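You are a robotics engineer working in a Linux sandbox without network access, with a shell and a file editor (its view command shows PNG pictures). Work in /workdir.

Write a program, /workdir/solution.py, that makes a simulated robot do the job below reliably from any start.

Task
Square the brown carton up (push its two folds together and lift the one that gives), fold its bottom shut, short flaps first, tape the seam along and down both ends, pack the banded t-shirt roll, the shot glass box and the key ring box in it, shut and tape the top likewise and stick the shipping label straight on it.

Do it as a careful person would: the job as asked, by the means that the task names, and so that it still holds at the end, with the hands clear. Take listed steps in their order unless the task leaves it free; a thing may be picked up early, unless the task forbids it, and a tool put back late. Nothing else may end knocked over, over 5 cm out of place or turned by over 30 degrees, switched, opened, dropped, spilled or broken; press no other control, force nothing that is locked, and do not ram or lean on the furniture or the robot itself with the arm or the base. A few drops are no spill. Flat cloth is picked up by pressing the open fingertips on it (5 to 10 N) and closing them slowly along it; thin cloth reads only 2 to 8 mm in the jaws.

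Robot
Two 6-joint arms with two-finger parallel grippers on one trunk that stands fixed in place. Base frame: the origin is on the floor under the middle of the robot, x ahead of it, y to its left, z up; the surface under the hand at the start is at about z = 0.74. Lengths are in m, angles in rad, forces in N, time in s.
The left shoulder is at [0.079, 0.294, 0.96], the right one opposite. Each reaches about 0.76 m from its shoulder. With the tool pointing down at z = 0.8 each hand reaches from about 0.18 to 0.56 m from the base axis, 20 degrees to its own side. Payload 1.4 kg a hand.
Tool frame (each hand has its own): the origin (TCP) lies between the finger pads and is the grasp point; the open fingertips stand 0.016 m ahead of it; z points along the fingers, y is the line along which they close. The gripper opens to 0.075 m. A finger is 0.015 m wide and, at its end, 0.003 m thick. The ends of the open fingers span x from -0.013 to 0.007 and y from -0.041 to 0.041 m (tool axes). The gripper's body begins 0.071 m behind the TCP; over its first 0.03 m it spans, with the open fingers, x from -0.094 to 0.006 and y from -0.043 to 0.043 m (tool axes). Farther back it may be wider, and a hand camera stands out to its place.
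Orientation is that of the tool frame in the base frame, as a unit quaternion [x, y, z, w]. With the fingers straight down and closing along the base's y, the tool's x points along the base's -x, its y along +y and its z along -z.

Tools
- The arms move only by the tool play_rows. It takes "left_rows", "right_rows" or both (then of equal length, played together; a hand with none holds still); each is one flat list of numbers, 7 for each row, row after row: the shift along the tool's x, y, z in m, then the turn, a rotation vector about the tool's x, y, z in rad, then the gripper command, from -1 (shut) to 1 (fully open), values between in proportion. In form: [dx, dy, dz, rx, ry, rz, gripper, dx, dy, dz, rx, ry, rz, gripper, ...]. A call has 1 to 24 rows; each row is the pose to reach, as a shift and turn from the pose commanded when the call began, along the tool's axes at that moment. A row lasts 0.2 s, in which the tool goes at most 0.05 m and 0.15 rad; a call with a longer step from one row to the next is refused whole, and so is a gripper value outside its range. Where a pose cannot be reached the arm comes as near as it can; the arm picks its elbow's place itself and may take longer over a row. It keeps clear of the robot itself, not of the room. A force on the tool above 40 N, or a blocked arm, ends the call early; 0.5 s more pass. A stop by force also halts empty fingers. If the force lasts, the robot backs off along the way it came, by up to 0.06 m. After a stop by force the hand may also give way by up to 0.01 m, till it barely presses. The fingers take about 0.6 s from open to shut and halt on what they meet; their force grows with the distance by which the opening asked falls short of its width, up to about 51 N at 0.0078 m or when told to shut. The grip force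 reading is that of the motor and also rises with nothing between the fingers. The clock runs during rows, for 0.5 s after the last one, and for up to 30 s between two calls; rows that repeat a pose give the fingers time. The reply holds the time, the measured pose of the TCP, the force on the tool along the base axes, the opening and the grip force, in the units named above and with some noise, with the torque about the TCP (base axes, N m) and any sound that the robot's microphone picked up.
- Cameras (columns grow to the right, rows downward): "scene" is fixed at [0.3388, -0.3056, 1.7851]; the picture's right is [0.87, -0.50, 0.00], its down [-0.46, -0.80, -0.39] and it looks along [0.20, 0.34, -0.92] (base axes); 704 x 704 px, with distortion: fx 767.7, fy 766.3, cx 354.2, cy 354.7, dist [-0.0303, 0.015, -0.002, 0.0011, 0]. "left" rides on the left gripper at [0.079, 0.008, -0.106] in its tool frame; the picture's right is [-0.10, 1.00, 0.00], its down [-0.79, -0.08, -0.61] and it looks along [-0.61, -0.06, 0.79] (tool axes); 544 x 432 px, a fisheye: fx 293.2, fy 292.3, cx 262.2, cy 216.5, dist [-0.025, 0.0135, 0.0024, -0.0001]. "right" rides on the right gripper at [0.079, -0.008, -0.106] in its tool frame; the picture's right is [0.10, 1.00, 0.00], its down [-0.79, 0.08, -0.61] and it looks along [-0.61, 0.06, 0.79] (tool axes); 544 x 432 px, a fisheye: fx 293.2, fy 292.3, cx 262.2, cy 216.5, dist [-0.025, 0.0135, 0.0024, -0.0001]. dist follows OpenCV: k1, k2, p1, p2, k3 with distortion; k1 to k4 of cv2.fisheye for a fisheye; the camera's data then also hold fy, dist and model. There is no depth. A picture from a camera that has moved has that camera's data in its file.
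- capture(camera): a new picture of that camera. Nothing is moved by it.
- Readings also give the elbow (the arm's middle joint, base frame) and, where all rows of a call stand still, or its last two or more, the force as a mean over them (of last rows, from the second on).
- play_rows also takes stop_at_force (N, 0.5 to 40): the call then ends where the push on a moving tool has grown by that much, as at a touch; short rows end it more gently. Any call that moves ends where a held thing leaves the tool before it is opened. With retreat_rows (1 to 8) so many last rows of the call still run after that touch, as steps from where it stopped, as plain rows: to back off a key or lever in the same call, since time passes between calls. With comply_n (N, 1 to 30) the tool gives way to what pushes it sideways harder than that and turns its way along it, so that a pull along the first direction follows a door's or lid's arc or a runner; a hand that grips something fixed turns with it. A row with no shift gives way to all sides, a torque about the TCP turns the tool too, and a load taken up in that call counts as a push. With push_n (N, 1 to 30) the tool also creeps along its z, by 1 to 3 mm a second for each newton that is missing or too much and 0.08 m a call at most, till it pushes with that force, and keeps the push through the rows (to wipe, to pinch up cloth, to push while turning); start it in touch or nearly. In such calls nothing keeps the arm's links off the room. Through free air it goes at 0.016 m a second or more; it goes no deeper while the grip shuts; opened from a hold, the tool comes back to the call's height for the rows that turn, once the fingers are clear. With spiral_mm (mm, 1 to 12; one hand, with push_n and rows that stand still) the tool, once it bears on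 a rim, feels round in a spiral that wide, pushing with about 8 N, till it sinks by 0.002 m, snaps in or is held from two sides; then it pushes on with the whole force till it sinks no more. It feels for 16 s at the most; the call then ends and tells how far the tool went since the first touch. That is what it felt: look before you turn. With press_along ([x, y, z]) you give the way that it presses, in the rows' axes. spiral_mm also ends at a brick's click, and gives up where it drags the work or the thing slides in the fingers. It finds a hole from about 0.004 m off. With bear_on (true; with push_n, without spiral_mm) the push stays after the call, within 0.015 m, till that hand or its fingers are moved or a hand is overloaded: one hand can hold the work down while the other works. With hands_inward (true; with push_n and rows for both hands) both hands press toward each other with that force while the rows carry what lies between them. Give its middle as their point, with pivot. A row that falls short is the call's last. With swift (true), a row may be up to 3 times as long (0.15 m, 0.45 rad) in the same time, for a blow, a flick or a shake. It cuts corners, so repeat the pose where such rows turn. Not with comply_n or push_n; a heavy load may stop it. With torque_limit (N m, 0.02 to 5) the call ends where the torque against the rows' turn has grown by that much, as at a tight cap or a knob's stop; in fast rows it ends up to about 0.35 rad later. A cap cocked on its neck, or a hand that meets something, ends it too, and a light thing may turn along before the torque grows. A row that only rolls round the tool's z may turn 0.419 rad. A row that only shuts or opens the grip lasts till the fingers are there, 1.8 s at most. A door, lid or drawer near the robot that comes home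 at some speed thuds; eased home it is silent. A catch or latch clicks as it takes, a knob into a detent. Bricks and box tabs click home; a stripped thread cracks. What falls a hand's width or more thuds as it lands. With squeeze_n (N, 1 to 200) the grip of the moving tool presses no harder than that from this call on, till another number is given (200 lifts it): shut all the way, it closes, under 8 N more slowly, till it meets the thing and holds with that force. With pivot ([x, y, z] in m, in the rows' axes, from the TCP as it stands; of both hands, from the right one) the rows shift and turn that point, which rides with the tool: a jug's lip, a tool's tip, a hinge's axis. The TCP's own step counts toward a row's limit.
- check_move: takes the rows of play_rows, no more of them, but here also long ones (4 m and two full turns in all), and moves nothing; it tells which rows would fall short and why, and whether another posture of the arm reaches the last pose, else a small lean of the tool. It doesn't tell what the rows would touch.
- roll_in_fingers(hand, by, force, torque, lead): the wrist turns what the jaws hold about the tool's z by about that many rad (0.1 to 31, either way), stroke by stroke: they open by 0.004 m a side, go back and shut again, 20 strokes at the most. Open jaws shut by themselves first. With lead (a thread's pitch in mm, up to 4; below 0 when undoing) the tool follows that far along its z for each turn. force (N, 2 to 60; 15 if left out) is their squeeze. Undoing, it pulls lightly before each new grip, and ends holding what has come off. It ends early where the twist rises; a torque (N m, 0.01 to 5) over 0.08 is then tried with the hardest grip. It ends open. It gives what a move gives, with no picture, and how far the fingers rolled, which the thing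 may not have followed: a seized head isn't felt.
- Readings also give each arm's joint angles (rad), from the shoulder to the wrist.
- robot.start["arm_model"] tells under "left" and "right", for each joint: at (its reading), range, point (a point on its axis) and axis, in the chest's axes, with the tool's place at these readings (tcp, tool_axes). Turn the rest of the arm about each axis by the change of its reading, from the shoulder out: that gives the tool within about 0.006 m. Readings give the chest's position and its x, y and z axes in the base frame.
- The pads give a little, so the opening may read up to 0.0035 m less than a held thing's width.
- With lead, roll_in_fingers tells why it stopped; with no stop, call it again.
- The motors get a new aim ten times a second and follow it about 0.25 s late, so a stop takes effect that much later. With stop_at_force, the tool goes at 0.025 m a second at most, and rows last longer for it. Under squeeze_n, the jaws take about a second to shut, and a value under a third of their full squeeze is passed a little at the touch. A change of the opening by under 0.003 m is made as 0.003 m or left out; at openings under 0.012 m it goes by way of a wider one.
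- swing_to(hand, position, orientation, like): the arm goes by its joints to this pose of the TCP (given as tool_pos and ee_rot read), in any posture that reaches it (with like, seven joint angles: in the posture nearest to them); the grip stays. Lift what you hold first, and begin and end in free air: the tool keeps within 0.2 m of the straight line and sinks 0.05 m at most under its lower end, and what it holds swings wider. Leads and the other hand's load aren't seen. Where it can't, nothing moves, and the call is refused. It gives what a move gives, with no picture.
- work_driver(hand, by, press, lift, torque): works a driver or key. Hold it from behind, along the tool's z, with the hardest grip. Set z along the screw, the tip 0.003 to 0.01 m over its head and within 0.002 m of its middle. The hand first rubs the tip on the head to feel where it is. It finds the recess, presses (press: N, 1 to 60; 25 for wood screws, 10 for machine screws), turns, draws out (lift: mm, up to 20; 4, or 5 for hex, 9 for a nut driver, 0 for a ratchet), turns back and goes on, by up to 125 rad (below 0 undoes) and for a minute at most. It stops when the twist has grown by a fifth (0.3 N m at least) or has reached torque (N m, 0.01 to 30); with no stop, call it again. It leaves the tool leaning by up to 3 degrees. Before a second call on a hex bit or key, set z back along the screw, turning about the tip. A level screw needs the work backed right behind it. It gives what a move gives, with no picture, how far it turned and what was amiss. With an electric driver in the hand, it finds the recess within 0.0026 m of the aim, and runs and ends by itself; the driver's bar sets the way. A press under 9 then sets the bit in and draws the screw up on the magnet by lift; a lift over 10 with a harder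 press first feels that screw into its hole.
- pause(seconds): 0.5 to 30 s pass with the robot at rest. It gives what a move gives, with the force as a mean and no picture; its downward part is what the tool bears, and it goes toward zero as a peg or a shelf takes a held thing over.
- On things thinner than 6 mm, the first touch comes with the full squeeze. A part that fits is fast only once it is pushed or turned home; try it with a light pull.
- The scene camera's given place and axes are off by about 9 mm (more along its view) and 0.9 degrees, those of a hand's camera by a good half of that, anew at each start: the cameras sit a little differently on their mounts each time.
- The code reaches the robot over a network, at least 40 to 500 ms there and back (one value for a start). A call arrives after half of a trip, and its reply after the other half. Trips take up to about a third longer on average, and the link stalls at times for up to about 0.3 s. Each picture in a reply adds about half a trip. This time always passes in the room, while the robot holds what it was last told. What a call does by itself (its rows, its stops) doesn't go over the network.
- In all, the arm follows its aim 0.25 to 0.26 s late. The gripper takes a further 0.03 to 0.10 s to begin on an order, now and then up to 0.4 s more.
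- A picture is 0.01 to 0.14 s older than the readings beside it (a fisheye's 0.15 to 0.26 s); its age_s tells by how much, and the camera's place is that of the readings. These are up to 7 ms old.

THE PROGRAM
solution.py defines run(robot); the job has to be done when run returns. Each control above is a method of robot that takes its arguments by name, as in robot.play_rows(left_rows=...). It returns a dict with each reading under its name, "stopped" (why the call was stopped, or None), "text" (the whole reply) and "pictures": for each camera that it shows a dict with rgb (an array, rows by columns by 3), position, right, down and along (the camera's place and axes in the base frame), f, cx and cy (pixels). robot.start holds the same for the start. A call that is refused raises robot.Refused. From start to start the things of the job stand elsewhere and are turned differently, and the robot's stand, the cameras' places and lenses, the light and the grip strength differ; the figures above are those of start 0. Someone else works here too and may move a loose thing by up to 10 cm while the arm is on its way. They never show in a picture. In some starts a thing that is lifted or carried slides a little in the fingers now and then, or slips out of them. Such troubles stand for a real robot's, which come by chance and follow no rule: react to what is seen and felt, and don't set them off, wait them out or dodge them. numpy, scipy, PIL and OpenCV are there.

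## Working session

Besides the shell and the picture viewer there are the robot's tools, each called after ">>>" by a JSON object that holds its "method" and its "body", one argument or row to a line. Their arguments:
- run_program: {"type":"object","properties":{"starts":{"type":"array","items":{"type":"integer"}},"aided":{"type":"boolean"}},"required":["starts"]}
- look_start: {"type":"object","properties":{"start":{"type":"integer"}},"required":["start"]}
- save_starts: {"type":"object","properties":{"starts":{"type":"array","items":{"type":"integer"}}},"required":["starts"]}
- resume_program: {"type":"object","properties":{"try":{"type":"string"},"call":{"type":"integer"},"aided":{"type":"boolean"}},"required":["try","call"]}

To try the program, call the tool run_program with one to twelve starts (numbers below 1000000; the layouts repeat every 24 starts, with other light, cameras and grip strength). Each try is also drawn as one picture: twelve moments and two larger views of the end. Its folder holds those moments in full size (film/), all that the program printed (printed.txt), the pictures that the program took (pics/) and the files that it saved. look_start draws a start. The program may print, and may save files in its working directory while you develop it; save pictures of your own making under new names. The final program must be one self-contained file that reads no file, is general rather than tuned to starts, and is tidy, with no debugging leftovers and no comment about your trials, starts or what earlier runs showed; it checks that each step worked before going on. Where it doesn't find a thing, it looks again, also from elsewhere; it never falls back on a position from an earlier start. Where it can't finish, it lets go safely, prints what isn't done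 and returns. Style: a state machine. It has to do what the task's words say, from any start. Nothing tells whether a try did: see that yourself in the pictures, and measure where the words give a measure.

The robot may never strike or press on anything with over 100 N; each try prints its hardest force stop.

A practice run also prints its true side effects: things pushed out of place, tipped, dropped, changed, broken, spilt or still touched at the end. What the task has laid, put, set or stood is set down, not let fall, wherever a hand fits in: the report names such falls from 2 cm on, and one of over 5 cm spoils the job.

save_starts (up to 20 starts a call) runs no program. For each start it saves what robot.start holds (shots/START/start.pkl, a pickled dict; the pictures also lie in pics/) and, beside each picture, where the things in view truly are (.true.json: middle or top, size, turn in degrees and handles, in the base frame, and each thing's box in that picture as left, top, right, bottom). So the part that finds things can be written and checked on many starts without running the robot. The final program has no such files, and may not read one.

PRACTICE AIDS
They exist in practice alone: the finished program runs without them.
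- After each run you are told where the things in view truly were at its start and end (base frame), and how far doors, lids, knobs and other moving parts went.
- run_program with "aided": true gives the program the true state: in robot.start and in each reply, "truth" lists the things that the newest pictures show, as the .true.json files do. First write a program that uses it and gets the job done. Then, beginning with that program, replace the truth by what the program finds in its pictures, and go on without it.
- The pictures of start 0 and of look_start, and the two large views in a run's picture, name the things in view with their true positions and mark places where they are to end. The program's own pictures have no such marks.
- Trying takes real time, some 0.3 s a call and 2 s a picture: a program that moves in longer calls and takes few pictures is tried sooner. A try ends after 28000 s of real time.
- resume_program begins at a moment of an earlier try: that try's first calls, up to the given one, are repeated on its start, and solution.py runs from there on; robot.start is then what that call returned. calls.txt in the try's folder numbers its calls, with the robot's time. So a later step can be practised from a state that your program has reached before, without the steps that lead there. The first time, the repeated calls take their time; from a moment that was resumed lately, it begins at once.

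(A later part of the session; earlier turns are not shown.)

```bash
cd /workdir; cat dev/dbg.py dev/gun.py dev/flaps.py dev/cam.py; cat dev/mk.sh dev/dry dev/show dev/last
```

```text
import json, time
np.set_printoptions(precision=4, suppress=True, linewidth=200)
_log = open("log.txt", "a")
def log(*a):
    print(*a, file=_log, flush=True)
def truth(r):
    return {t["name"].replace("brown carton ", ""): t for t in r.get("truth", [])}
def st(g, tag=""):
    for h in HANDS:
        A = g.at(h); C = g.cmd[h]
        log(tag, h[0], "at", A[:3, 3], "err", np.round((A[:3, 3] - C[:3, 3]) * 1000, 1), "ang", np.round(np.degrees(Rot.from_matrix(A[:3, :3] @ C[:3, :3].T).as_rotvec()), 1), "F", g.force(h), "gap", g.opening(h), "stop", (g.last["stopped"] or "")[:90])
def look_pose(hand, eye, target, upv=(0, 0, 1)):
    """tool pose so that the hand camera is at eye and looks at target"""
    s = SIDE[hand]
    al = unit([-0.6088, -0.0606 * s, 0.791]); ri = unit(np.array([-0.1 * s, 0.995, 0.0])); ri = unit(ri - (ri @ al) * al)
    C = pose([0.079, 0.008 * s, -0.106], np.column_stack([ri, np.cross(al, ri), al]))
    z = unit(np.array(target, float) - eye)
    W = pose(eye, axes_zy(z, np.array(upv, float)))
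    return W @ inv(C)
def view(g, hand, target, dist, d, xhint=(0, 0, -1), off=20):
    """put the hand camera at dist from target, looking along d, target in the free upper part of the picture"""
    d = unit(d)
    R = axes_zx(d, xhint)
    R = R @ rot([0, 1, 0], np.radians(off))
    eye = np.array(target) - dist * d
    return pose(eye - R @ [0.079, 0.008 * SIDE[hand], -0.106], R)
def tr(g, tag="", cam="scene"):
    g.picture(cam)
    T = truth(g.seen)
    s = " ".join("%s=%.0f" % (n.replace(" flap", "").replace("bottom", "B").replace("top", "T").replace(" ", ""), t["now"]) for n, t in sorted(T.items()) if "now" in t)
    c = T.get("brown carton"); i = T.get("inside")
    log(tag, "t=%.0f" % g.last["time"], s, "| front", c and (c["centre"], c["yaw"], c["tilt"]), "| in", i and (i["top"], i["yaw"]))
    return T
def tip(p, R):
    return pose(np.array(p) - R @ [0, 0, 0.016], R)
def settle(g, n=2, **tg):
    for _ in range(n):
        g.go(**{h: moved(g.cmd[h], np.clip(T[:3, 3] - g.at(h)[:3, 3], -0.01, 0.01) * 0.8) for h, T in tg.items()})
def wall_angle(T):
    for n in ("left wall", "right wall"):
        if n in T: return T[n]["now"]
    if "back wall" in T: return 180 - T["back wall"]["now"]
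    return -1
def s1(g, tag=""):
    if DRY: return
    log(tag, " | ".join("%s %s e%s F%s" % (h[0], np.round(g.at(h)[:3, 3], 3), np.round((g.at(h)[:3, 3] - g.cmd[h][:3, 3]) * 1000).astype(int), np.round(g.force(h)).astype(int)) for h in HANDS), (g.last["stopped"] or "")[:80])
_rows = Rig.rows
def _rows_dbg(self, paths, grips=None, pushes=None, **o):
    for h, p in paths.items():
        r = [reach(h, T) for T in p]
        if min(r) < 0.02: log("!!REACH", h, round(min(r), 2), solve(h, p[int(np.argmin(r))])[0], p[int(np.argmin(r))][:3, 3])
    if DRY:
        n = len(next(iter(paths.values()))); c = 9
        for k in range(n):
            P = {h: paths[h][k] if h in paths else self.cmd[h] for h in HANDS}
            c = min(c, clearances("left", solve("left", P["left"])[0], self.tool("left"), [], arm_balls("right", solve("right", P["right"])[0], self.tool("right")))[-1])
        if c < 0.005: log("!!ARMS", round(c, 3))
    out = _rows(self, paths, grips, pushes, **o)
    for l in self.last["text"].split("\n"):
        if l and not l.startswith(("time", "left_", "right_", "chest", "left joints", "right joints")): log("   >>", l[:260])
    return out
Rig.rows = _rows_dbg
import pickle, base64, os
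RESUME = None
class Counted:
    def __init__(self, robot, n=0):
        self._r = robot; self.n = n; self.start = robot.start; self.Refused = robot.Refused
    def __getattr__(self, k):
        f = getattr(self._r, k)
        def call(**kw):
            self.n += 1
            return f(**kw)
        return call
def ck(g, name, obj=None):
    last = {k: v for k, v in g.last.items() if k not in ("pictures", "truth")}
    pickle.dump(dict(n=g.robot.n, load=g.load, sent=g.sent, push=g.push, weight=g.weight, point=g.point, cmd=g.cmd, grip=g.grip, last=last, obj=obj), open("ck_%s.pkl" % name, "wb"))
def dev_rig(robot):
    g = Rig.__new__(Rig)
    if RESUME:
        d = pickle.loads(base64.b64decode(RESUME))
        g.robot = Counted(robot, d["n"]); g.cmd, g.grip, g.last, g.obj = d["cmd"], d["grip"], d["last"], d["obj"]
        g.load = d.get("load", {h: np.zeros((0, 4)) for h in HANDS}); g.sent = d.get("sent", dict(g.cmd)); g.push = d.get("push", {h: np.zeros(3) for h in HANDS})
        g.weight = d.get("weight", {h: (0.0, FINGERTIP) for h in HANDS}); g.point = d.get("point", {h: FINGERTIP for h in HANDS})
    else:
        g.__init__(Counted(robot)); g.obj = None
    return g
def variant():
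    for k in range(100):
        try:
            os.close(os.open("/workdir/tmp/var_%d" % k, os.O_CREAT | os.O_EXCL)); return k
        except FileExistsError: pass
        except Exception as e:
            log("no variant", e); return 0
KPTS = {"left wall": (0.1067, 0, 0), "right wall": (-0.1067, 0, 0), "back wall": (0, 0.0767, 0), "brown carton": (0, -0.0767, 0)}
for _n, _p in list(KPTS.items()):
    for _e, _s in (("top", 1), ("bottom", -1)):
        KPTS["%s %s flap" % (_n.split()[0].replace("brown", "front"), _e)] = (_p[0], _p[1], _s * (0.047 if _p[0] else 0.051))
def ktruth(T):
    a, b = zip(*[(KPTS[n], t["pivot"] if "flap" in n else t["centre"]) for n, t in T.items() if n in KPTS])
    a, b = np.array(a), np.array(b)
    R = Rot.align_vectors(b - b.mean(0), a - a.mean(0))[0].as_matrix()
    return pose(b.mean(0) - R @ a.mean(0), R)
DRY = False
def kp(g, tag="", cam="scene", want=None):
    if DRY:
        if want is not None: g.dryK = want
        return getattr(g, "dryK", g.obj[0] if isinstance(g.obj, tuple) else g.obj)
    g.picture(cam); T = truth(g.seen)
    s = " ".join("%s=%.0f" % (n.replace(" flap", "").replace("bottom", "B").replace("top", "T").replace(" ", ""), t["now"]) for n, t in sorted(T.items()) if "now" in t and abs(t["now"]) > 1.5)
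    try: K = ktruth(T)
    except Exception as e: log(tag, "no K", s); return None
    log(tag, "#%d t=%.0f" % (g.robot.n, g.last["time"]), s, "| c", np.round(K[:3, 3], 3), "x", np.round(K[:3, 0], 2), "z", np.round(K[:3, 2], 2))
    return K
def pick(h, f, grid):
    """best parameters for a family of pose lists"""
    r, p = max(((min(reach(h, T) for T in f(*p)), p) for p in grid), key=lambda t: t[0]); log("   pick", h, round(r, 2), p); return p
def both(seq): return {h: [s[h] for s in seq] for h in HANDS}
def rad(a): return np.radians(a)
def heading(a): return np.array([np.cos(rad(a)), np.sin(rad(a)), 0.0])
def seam(K, near=60):
    """level frame at the carton's centre, x along the seam"""
    a = np.degrees(np.arctan2(K[1, 0], K[0, 0])); a = (a - near + 90) % 180 - 90 + near
    return pose(K[:3, 3], rot(UP, rad(a)))

class Abort(Exception): pass
def must(why):
    if why: log("ABORT", why[:150]); raise Abort(why)
import itertools
def arms_apart(L, R, wl=0.0, wr=0.0):
    return clearances("left", solve("left", L)[0], hand_balls(wl), [], arm_balls("right", solve("right", R)[0], hand_balls(wr)))[-1]
def carton_box(F, top=0.125): return box(F, [-0.112, -0.082, -0.13], [0.112, 0.082, top])
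def up(T, z): return moved(T, [0, 0, z])
def choose(h, f, grid, boxes=(), w=0.075, load=np.zeros((0, 4)), first=0):
    tool = np.vstack([hand_balls(w), load])
    def score(p):
        P = f(*p); r = min(reach(h, T) for T in P)
        c = clearances(h, np.array([solve(h, T)[0] for T in P[first:]]), tool, list(boxes))[:, 4:].min() if boxes and r > -0.2 else 1
        return min(r, 15 * c), r, c
    sc, p = max(((score(p), p) for p in grid), key=lambda t: t[0]); log("   choose", h, np.round(sc, 3), np.round(p, 3)); return p
def long_flaps(F): return [box(F, [-0.105, 0.075 * k, 0], [0.105, 0.079 * k, 0.125]) for k in (1, -1)]
def rest(h): return pose([0.3, 0.3 * SIDE[h], 1.0], axes_zx([0.3, 0, -1], [-1, 0, 0]))
def need(g, name, lo):
    if not DRY and truth(g.seen).get(name, {"now": 999})["now"] < lo: must("flap " + name)
_rows2 = Rig.rows
def _rows_trace(self, paths, grips=None, pushes=None, **o):
    out = _rows2(self, paths, grips, pushes, **o)
    if not DRY and not out:
        with open("trace.jsonl", "a") as f:
            for h in paths:
                f.write(json.dumps(dict(h=h, n=self.robot.n, cmd=self.sent[h].tolist(), at=self.at(h).tolist(), q=list(self.last[h + "_joint angles"]), F=list(self.last[h + "_force"]), M=list(self.last[h + "_ft_torque"]))) + "\n")
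    return out
Rig.rows = _rows_trace
ROLLER = np.array([0.234, -0.033, 0.0])
GUN_BALLS = np.array([[-0.045, 0, 0, 0.02], [-0.015, 0, 0, 0.02], [0.015, 0, 0, 0.02], [0.05, 0, 0, 0.02], [0.127, 0.027, 0, 0.058],
                      [0.1, -0.01, -0.018, 0.014], [0.19, -0.015, 0, 0.026], [0.234, -0.033, 0.014, 0.0135], [0.234, -0.033, -0.014, 0.0135]])
def gunpose(S, s, z, a, y=0):
    """gun with its roller at (s, y, z) in the seam frame S, handle raised by a degrees toward +x"""
    a = np.radians(a); t = np.array([1.0, 0, 0]); xg = -t * np.cos(a) - UP * np.sin(a); yg = -t * np.sin(a) + UP * np.cos(a)
    R = np.column_stack([xg, yg, np.cross(xg, yg)]); return S @ pose(np.array([s, y, z]) - R @ ROLLER, R)
def HGf(b, flip, x=0.04):
    b = np.radians(b); return pose([x, 0, -0.004], axes_zx([np.sin(b), 0, -np.cos(b)], [flip, 0, 0]))
def gunload(HG): return np.column_stack([apply(inv(HG), GUN_BALLS[:, :3]), GUN_BALLS[:, 3]])
def holdpose(S, s, off, p, z=0.0, y=0.0):
    o, p = np.radians(off), np.radians(p)
    R = axes_zx([np.cos(o) * np.cos(p), np.sin(o) * np.cos(p), -np.sin(p)], [-np.cos(o), -np.sin(o), 0])
    return S @ pose(np.array([s, y, z]) - R @ [0.007, 0, 0.016], R)
def gb(G): return [box(G, [-0.06, -0.012, -0.03], [0.06, 0.012, 0.02]), box(G, [0.07, -0.045, -0.03], [0.25, 0.08, 0.03])]
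ROLL = [box(pose([0.27, 0.389, 0.76]), [-0.075, -0.03, -0.02], [0.075, 0.03, 0.02])]
G2 = pose([0.42, 0.25, 0.769], rot(UP, rad(70))); HB = HGf(0, 1, 0.04)
def carry_gun(g, HG): g.carry("left", gunload(HG), 3.8, apply(inv(HG), [0.115, 0.01, 0]), apply(inv(HG), ROLLER))
def on_edge(S, t, end=-1, over=0.0):
    """roller centre (s, z) and the push direction when it has come t degrees round the edge from the wall to the top"""
    n = np.array([end * np.cos(rad(t)), 0, np.sin(rad(t))]); p = np.array([end * 0.1085, 0, 0]) + n * 0.0125
    return p[0], p[2], -S[:3, :3] @ n
def roller(g, S, HG=None):
    G = inv(S) @ g.at("left") @ inv(HB if HG is None else HG); return np.round(apply(G, ROLLER) * 1000), round(np.degrees(np.arctan2(-G[2, 0], -G[0, 0])))
def gun_truth(g, S):
    t = truth(g.seen).get("red tape gun") if not DRY else None
    if not t: return ""
    h, c = apply(inv(S), t["handles"][0]), apply(inv(S), t["centre"]); d = c - h
    a = np.arctan2(d[2], d[0]) + np.arctan2(0.0175, 0.0935); lat = d[1] / 0.0935
    xg = np.array([np.cos(a), lat, np.sin(a)]); yg = np.array([np.sin(a), 0, -np.cos(a)])
    return "true roller %s a %.0f handle %s" % (np.round((h + 0.234 * xg - 0.033 * yg) * 1000), np.degrees(np.arctan2(-xg[2], -xg[0])), np.round(h * 1000))
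def hand_camera(hand):
    s = SIDE[hand]; al = unit([-0.6088, -0.0606 * s, 0.791]); ri = unit([-0.1 * s, 0.995, 0.0]); ri = unit(ri - (ri @ al) * al)
    return pose([0.079, 0.008 * s, -0.106], np.column_stack([ri, np.cross(al, ri), al]))
def viewpoint(g, hand, target, facing, boxes, dist=0.22):
    dice = np.random.default_rng(1); q = dice.uniform(np.maximum(LOW + 0.1, [-1.5, -1.2, 0.6, -2, 0, -2]), np.minimum(HIGH - 0.1, [1.5, 1.5, 2.8, 2, 3, 2]), (4000, 6)); best = None
    for spread in (0.3, 0.15, 0.07, 0.03, 0):
        T, joints = forward(hand, q); C = T @ hand_camera(hand); d = target - C[:, :3, 3]; n = np.linalg.norm(d, axis=1)
        local = np.einsum("nij,ni->nj", C[:, :3, :3], d / n[:, None])
        ahead = ((joints[3][:, :2] - [0.06, 0.3 * SIDE[hand]]) * np.stack([np.cos(q[:, 0]), -SIDE[hand] * np.sin(q[:, 0])], -1)).sum(-1)
        clear = np.minimum(clearances(hand, q, g.tool(hand), boxes, g.other_arm(hand)).min(-1), ahead - 0.08)
        cost = 2 * (1 - local @ unit([0, -0.35, 1])) + (1 + d @ unit(facing) / n) + 20 * (n - dist) ** 2 + 30 * np.maximum(0.035 - clear, 0)
        top = q[np.argsort(cost)[:20]]
        q = np.clip(np.vstack([top, np.repeat(top, 40, 0) + spread * dice.normal(size=(800, 6))]), np.maximum(LOW + 0.1, [-9, -9, 0.6, -9, -9, -9]), HIGH - 0.1)
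    return forward(hand, top[0])[0]
def hinge(F, k):
    """k: 0 +x end, 1 +y side, 2 -x end, 3 -y side. y inward, z up"""
    o = heading(90 * k); return F @ pose(o * (0.0767 if k % 2 else 0.1067) + [0, 0, 0.051 if k % 2 else 0.047], axes_zy(UP, -o))
def plate(H, k, a): 
    n = 0.105 if k % 2 else 0.074
    return box(H @ pose([0, 0, 0], rot([1, 0, 0], -rad(a))), [-n, -0.002, 0], [n, 0.002, 0.074])
def shape(F, A, skip=None):
    return [carton_box(F, 0.05)] + [plate(hinge(F, k), k, A[k]) for k in range(4) if k != skip]
def pinch(H, a, s, lean, flip, back=0.0):
    R = axes_zy([np.sin(rad(lean)), 0, -np.cos(rad(lean))], [0, flip, 0])
    return H @ pose([0, 0, 0], rot([1, 0, 0], -rad(a))) @ pose([s, 0, 0.062], R) @ pose([0, 0, -back])
def crease(g, h, F, k, A, top, S=None):
    H = hinge(F, k); H2 = H if S is None else hinge(S, k); n = 0.08 if k % 2 else 0.03
    p = choose(h, lambda *p: [pinch(H, 0, *p, 0.045), pinch(H, 0, *p), pinch(H2, 0, *p), pinch(H2, top - 5, *p)],
               itertools.product(np.linspace(-n, n, 5), range(-50, 51, 10), (1, -1)), shape(F if S is None else S, A, k), 0.004, first=2)
    must(g.travel(h, pinch(H, 0, *p, 0.045), shape(F, A), 0.05, 0.015)); must(g.go(**{h: pinch(H, 0, *p)}, step=0.02)); g.go(jaws={h: 0}, hold=4); log(g.opening(h))
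    if S is not None: must(g.go(**{h: [up(pinch(hinge(blend(F, S, t), k), 0, *p), 0.004) for t in (0.25, 0.5, 0.75, 1)]}, turn=0.08, step=0.02))
    must(g.go(**{h: [pinch(H2, a, *p) for a in np.linspace(0, top, 9)[1:]]}, hold=2)); s1(g, "bent"); kp(g, "   ", want=S)
    g.go(**{h: [pinch(H2, a, *p) for a in np.linspace(top, 0.5 * top, 4)[1:]]}); g.go(jaws={h: 0.04}, hold=2); g.go(**{h: pinch(H2, 0.5 * top, *p, 0.05)})
    A[k] = 0.5 * top; return seam(kp(g, "creased %d" % k), np.degrees(np.arctan2(*(F if S is None else S)[1::-1, 0])))
def square(g, F, S):
    def P(F, yaw, z=0): return {h: F @ pose([SIDE[h] * 0.1067, 0, 0.109 + z], rot(UP, rad(yaw)) @ axes_zx([0, 0, -1], [0, 1, 0])) for h in HANDS}
    for h in HANDS: must(g.travel(h, P(F, 0, 0.03)[h], [carton_box(F)], 0.05, 0.015))
    g.go(**P(F, 0), step=0.02); g.go(jaws={h: 0 for h in HANDS}, hold=4); kp(g, "both")
    g.go(**P(S, -8, 0.003), step=0.02, hold=3); s1(g); kp(g, "over", want=S); g.go(**P(S, 0), jaws={h: 0.04 for h in HANDS}, hold=3); g.go(**P(S, 0, 0.03))
    return seam(kp(g, "square"), 90)
def tuck(g, F, A):
    def P(u, z, w, tilt=10):
        o = {}
        for h in HANDS:
            e = SIDE[h]; R = rot([1, 0, 0], -rad(4 * (e > 0))) @ axes_zx([-e * np.sin(rad(tilt)), 0, -np.cos(rad(tilt))], [0, 1, 0])
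            o[h] = F @ pose(np.array([e * (0.105 - u), 0.04, 0.047 + z]) - R @ [0, w / 2 * np.sign(-e * R[0, 1]), 0.016], R)
        return o
    for h in HANDS: must(g.travel(h, P(0.005, 0.07, 0.07, 20)[h], shape(F, A), 0.07, 0.012))
    for ks in (((0.025, 0.06, 0.07, 20), (0.045, 0.052, 0.07, 15), (0.06, 0.03, 0.07)), ((0.06, 0.0, 0.07), (0.056, -0.03, 0.07))):
        must(g.go(**both([P(*k) for k in ks]), step=0.008)); s1(g, "sweep"); kp(g, "   ")
    g.go(**P(0.024, -0.032, 0.03), jaws={h: 0.03 for h in HANDS}, step=0.006)
    g.go(**P(0.008, -0.032, 0.012), step=0.006); g.go(jaws={h: 0.008 for h in HANDS}, hold=5); s1(g, "pinch"); log([g.opening(h) for h in HANDS]); kp(g)
    g.go(**P(0.035, -0.02, 0.05), jaws={h: 0.05 for h in HANDS}, step=0.008); g.go(**P(0.03, 0.04, 0.05), step=0.02)
    A[0] = A[2] = 88; return seam(kp(g, "tucked"), 90)
def long_push(g, F, A):
    def push(h, a, r=0.058):
        s = SIDE[h]; a = rad(a)
        R = axes_zx([0.3 if s > 0 else 0.5, -s * 0.9, -1], [0, s, 0] if s > 0 else heading(235))
        return F @ tip([0, s * (0.0767 - r * np.sin(a) + 0.01 * np.cos(a)), 0.051 + r * np.cos(a) + 0.004 * np.sin(a)], R)
    Q = lambda a: {h: push(h, a) for h in HANDS}
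    for h in HANDS: must(g.travel(h, moved(Q(5)[h], F[:3, 1] * SIDE[h] * 0.01), shape(F, A), 0.0, 0.015))
    for a0, a1 in ((10, 60), (65, 90), (95, 110)):
        must(g.go(**both([Q(a) for a in range(a0, a1 + 1, 5)]))); s1(g, a1); K = kp(g)
    g.go(**both([Q(a) for a in range(100, 19, -10)])); A[1] = A[3] = 50; return seam(kp(g, "off"), 25)
import cv2


class Cam:
    """A picture with its camera's place and lens."""

    def __init__(self, pic):
        self.rgb = np.ascontiguousarray(pic["rgb"]).astype(np.uint8) if "rgb" in pic else None
        U, _, Vt = np.linalg.svd(np.column_stack([pic["right"], pic["down"], pic["along"]]).astype(float))
        self.T = pose(pic["position"], U @ Vt)
        self.f = np.array([pic["f"], pic.get("fy", pic["f"])], float)
        self.c = np.array([pic["cx"], pic["cy"]], float)
        self.k = np.array(list(pic.get("dist", [])) + [0.0] * 5, float)[:5]
        self.fisheye = pic.get("model") == "fisheye"

    def project(self, pts):
        p = (np.asarray(pts, float) - self.T[:3, 3]) @ self.T[:3, :3]
        k = self.k
        if self.fisheye:
            r = np.maximum(np.hypot(p[..., 0], p[..., 1]), 1e-9)
            t = np.arctan2(r, p[..., 2])
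            t2 = t * t
            d = p[..., :2] * (t * (1 + t2 * (k[0] + t2 * (k[1] + t2 * (k[2] + t2 * k[3])))) / r)[..., None]
        else:
            depth = np.maximum(p[..., 2], 1e-3)
            x, y = np.clip(p[..., 0] / depth, -1.5, 1.5), np.clip(p[..., 1] / depth, -1.5, 1.5)
            r2 = x * x + y * y
            radial = 1 + r2 * (k[0] + r2 * (k[1] + r2 * k[4]))
            d = np.stack([x * radial + 2 * k[2] * x * y + k[3] * (r2 + 2 * x * x),
                          y * radial + k[2] * (r2 + 2 * y * y) + 2 * k[3] * x * y], -1)
        return d * self.f + self.c

    def rays(self, px):
        px = np.asarray(px, float)
        K = np.array([[self.f[0], 0, self.c[0]], [0, self.f[1], self.c[1]], [0, 0, 1]])
        flat = px.reshape(-1, 1, 2)
        n = cv2.fisheye.undistortPoints(flat, K, self.k[:4]) if self.fisheye else cv2.undistortPoints(flat, K, self.k)
        d = np.column_stack([n.reshape(-1, 2), np.ones(len(flat))]) @ self.T[:3, :3].T
        return (d / np.linalg.norm(d, axis=1, keepdims=True)).reshape(px.shape[:-1] + (3,))

    def on_level(self, px, z):
        d = self.rays(px)
        return self.T[:3, 3] + d * ((z - self.T[2, 3]) / d[..., 2])[..., None]

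    def sample(self, pts, image=None):
        uv = self.project(pts).astype(np.float32)
        return cv2.remap(self.rgb if image is None else image, uv[..., 0], uv[..., 1], cv2.INTER_LINEAR)
#!/bin/bash
rm -f /workdir/tmp/var_*; cd /workdir/dev; cat kin.py plan.py cam.py rig.py dbg.py "$@" > ../solution.py
if [ -n "$RES" ]; then python3 - <<P
import glob,pickle,base64
r,n="$RES".split(":"); f=glob.glob('/workdir/runs/%03d_*/ck_%s.pkl'%(int(r),n))[0]
b=open(f,'rb').read(); open('/workdir/solution.py','a').write('\nRESUME = %r\n'%base64.b64encode(b).decode())
import re,pickletools
ops=[a for o,a,p in pickletools.genops(b)]; i=ops.index('n'); print('resume try',f.split('/')[-2],'call',[a for a in ops[i:] if isinstance(a,int)][0])
P
fi
python3 -m py_compile ../solution.py
#!/usr/bin/env python3
import os,sys,traceback
os.makedirs('/workdir/tmp/dry',exist_ok=True); os.chdir('/workdir/tmp/dry')
exec(open('/workdir/solution.py').read()); DRY=True
log=print
class R:
    Refused=Exception; start={}
    def __init__(s): s.g=None
    def reply(s):
        d={'stopped':None,'text':'','time':0,'truth':[],'pictures':{'scene':None,'left':None,'right':None}}
        for h in HANDS:
            T=s.g.sent[h]; d.update({h+'_tool_pos':list(T[:3,3]),h+'_ee_rot':list(Rot.from_matrix(T[:3,:3]).as_quat()),h+'_force':[0,0,0],h+'_finger_gap':(s.g.grip[h]+1)*.0375})
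        return d
    def __getattr__(s,k): return lambda **kw: s.reply()
Rig.at=lambda s,h: s.cmd[h]
r=R(); _d=dev_rig
def dev_rig(robot):
    r.g=_d(robot); return r.g
try: run(r)
except Abort: traceback.print_exc(limit=2)
os.system('rm -f /workdir/tmp/var_*')
#!/bin/bash
R=$(/workdir/dev/last $1); echo $R; cut -c1-300 $R/log.txt | sed 's/[a-z]*[BT]=-\?0 //g'; tail -5 $R/printed.txt; tail -1 $R/calls.txt
#!/bin/bash
ls -d /workdir/runs/*/ | sort -V | tail -n ${1:-1} | head -1
```

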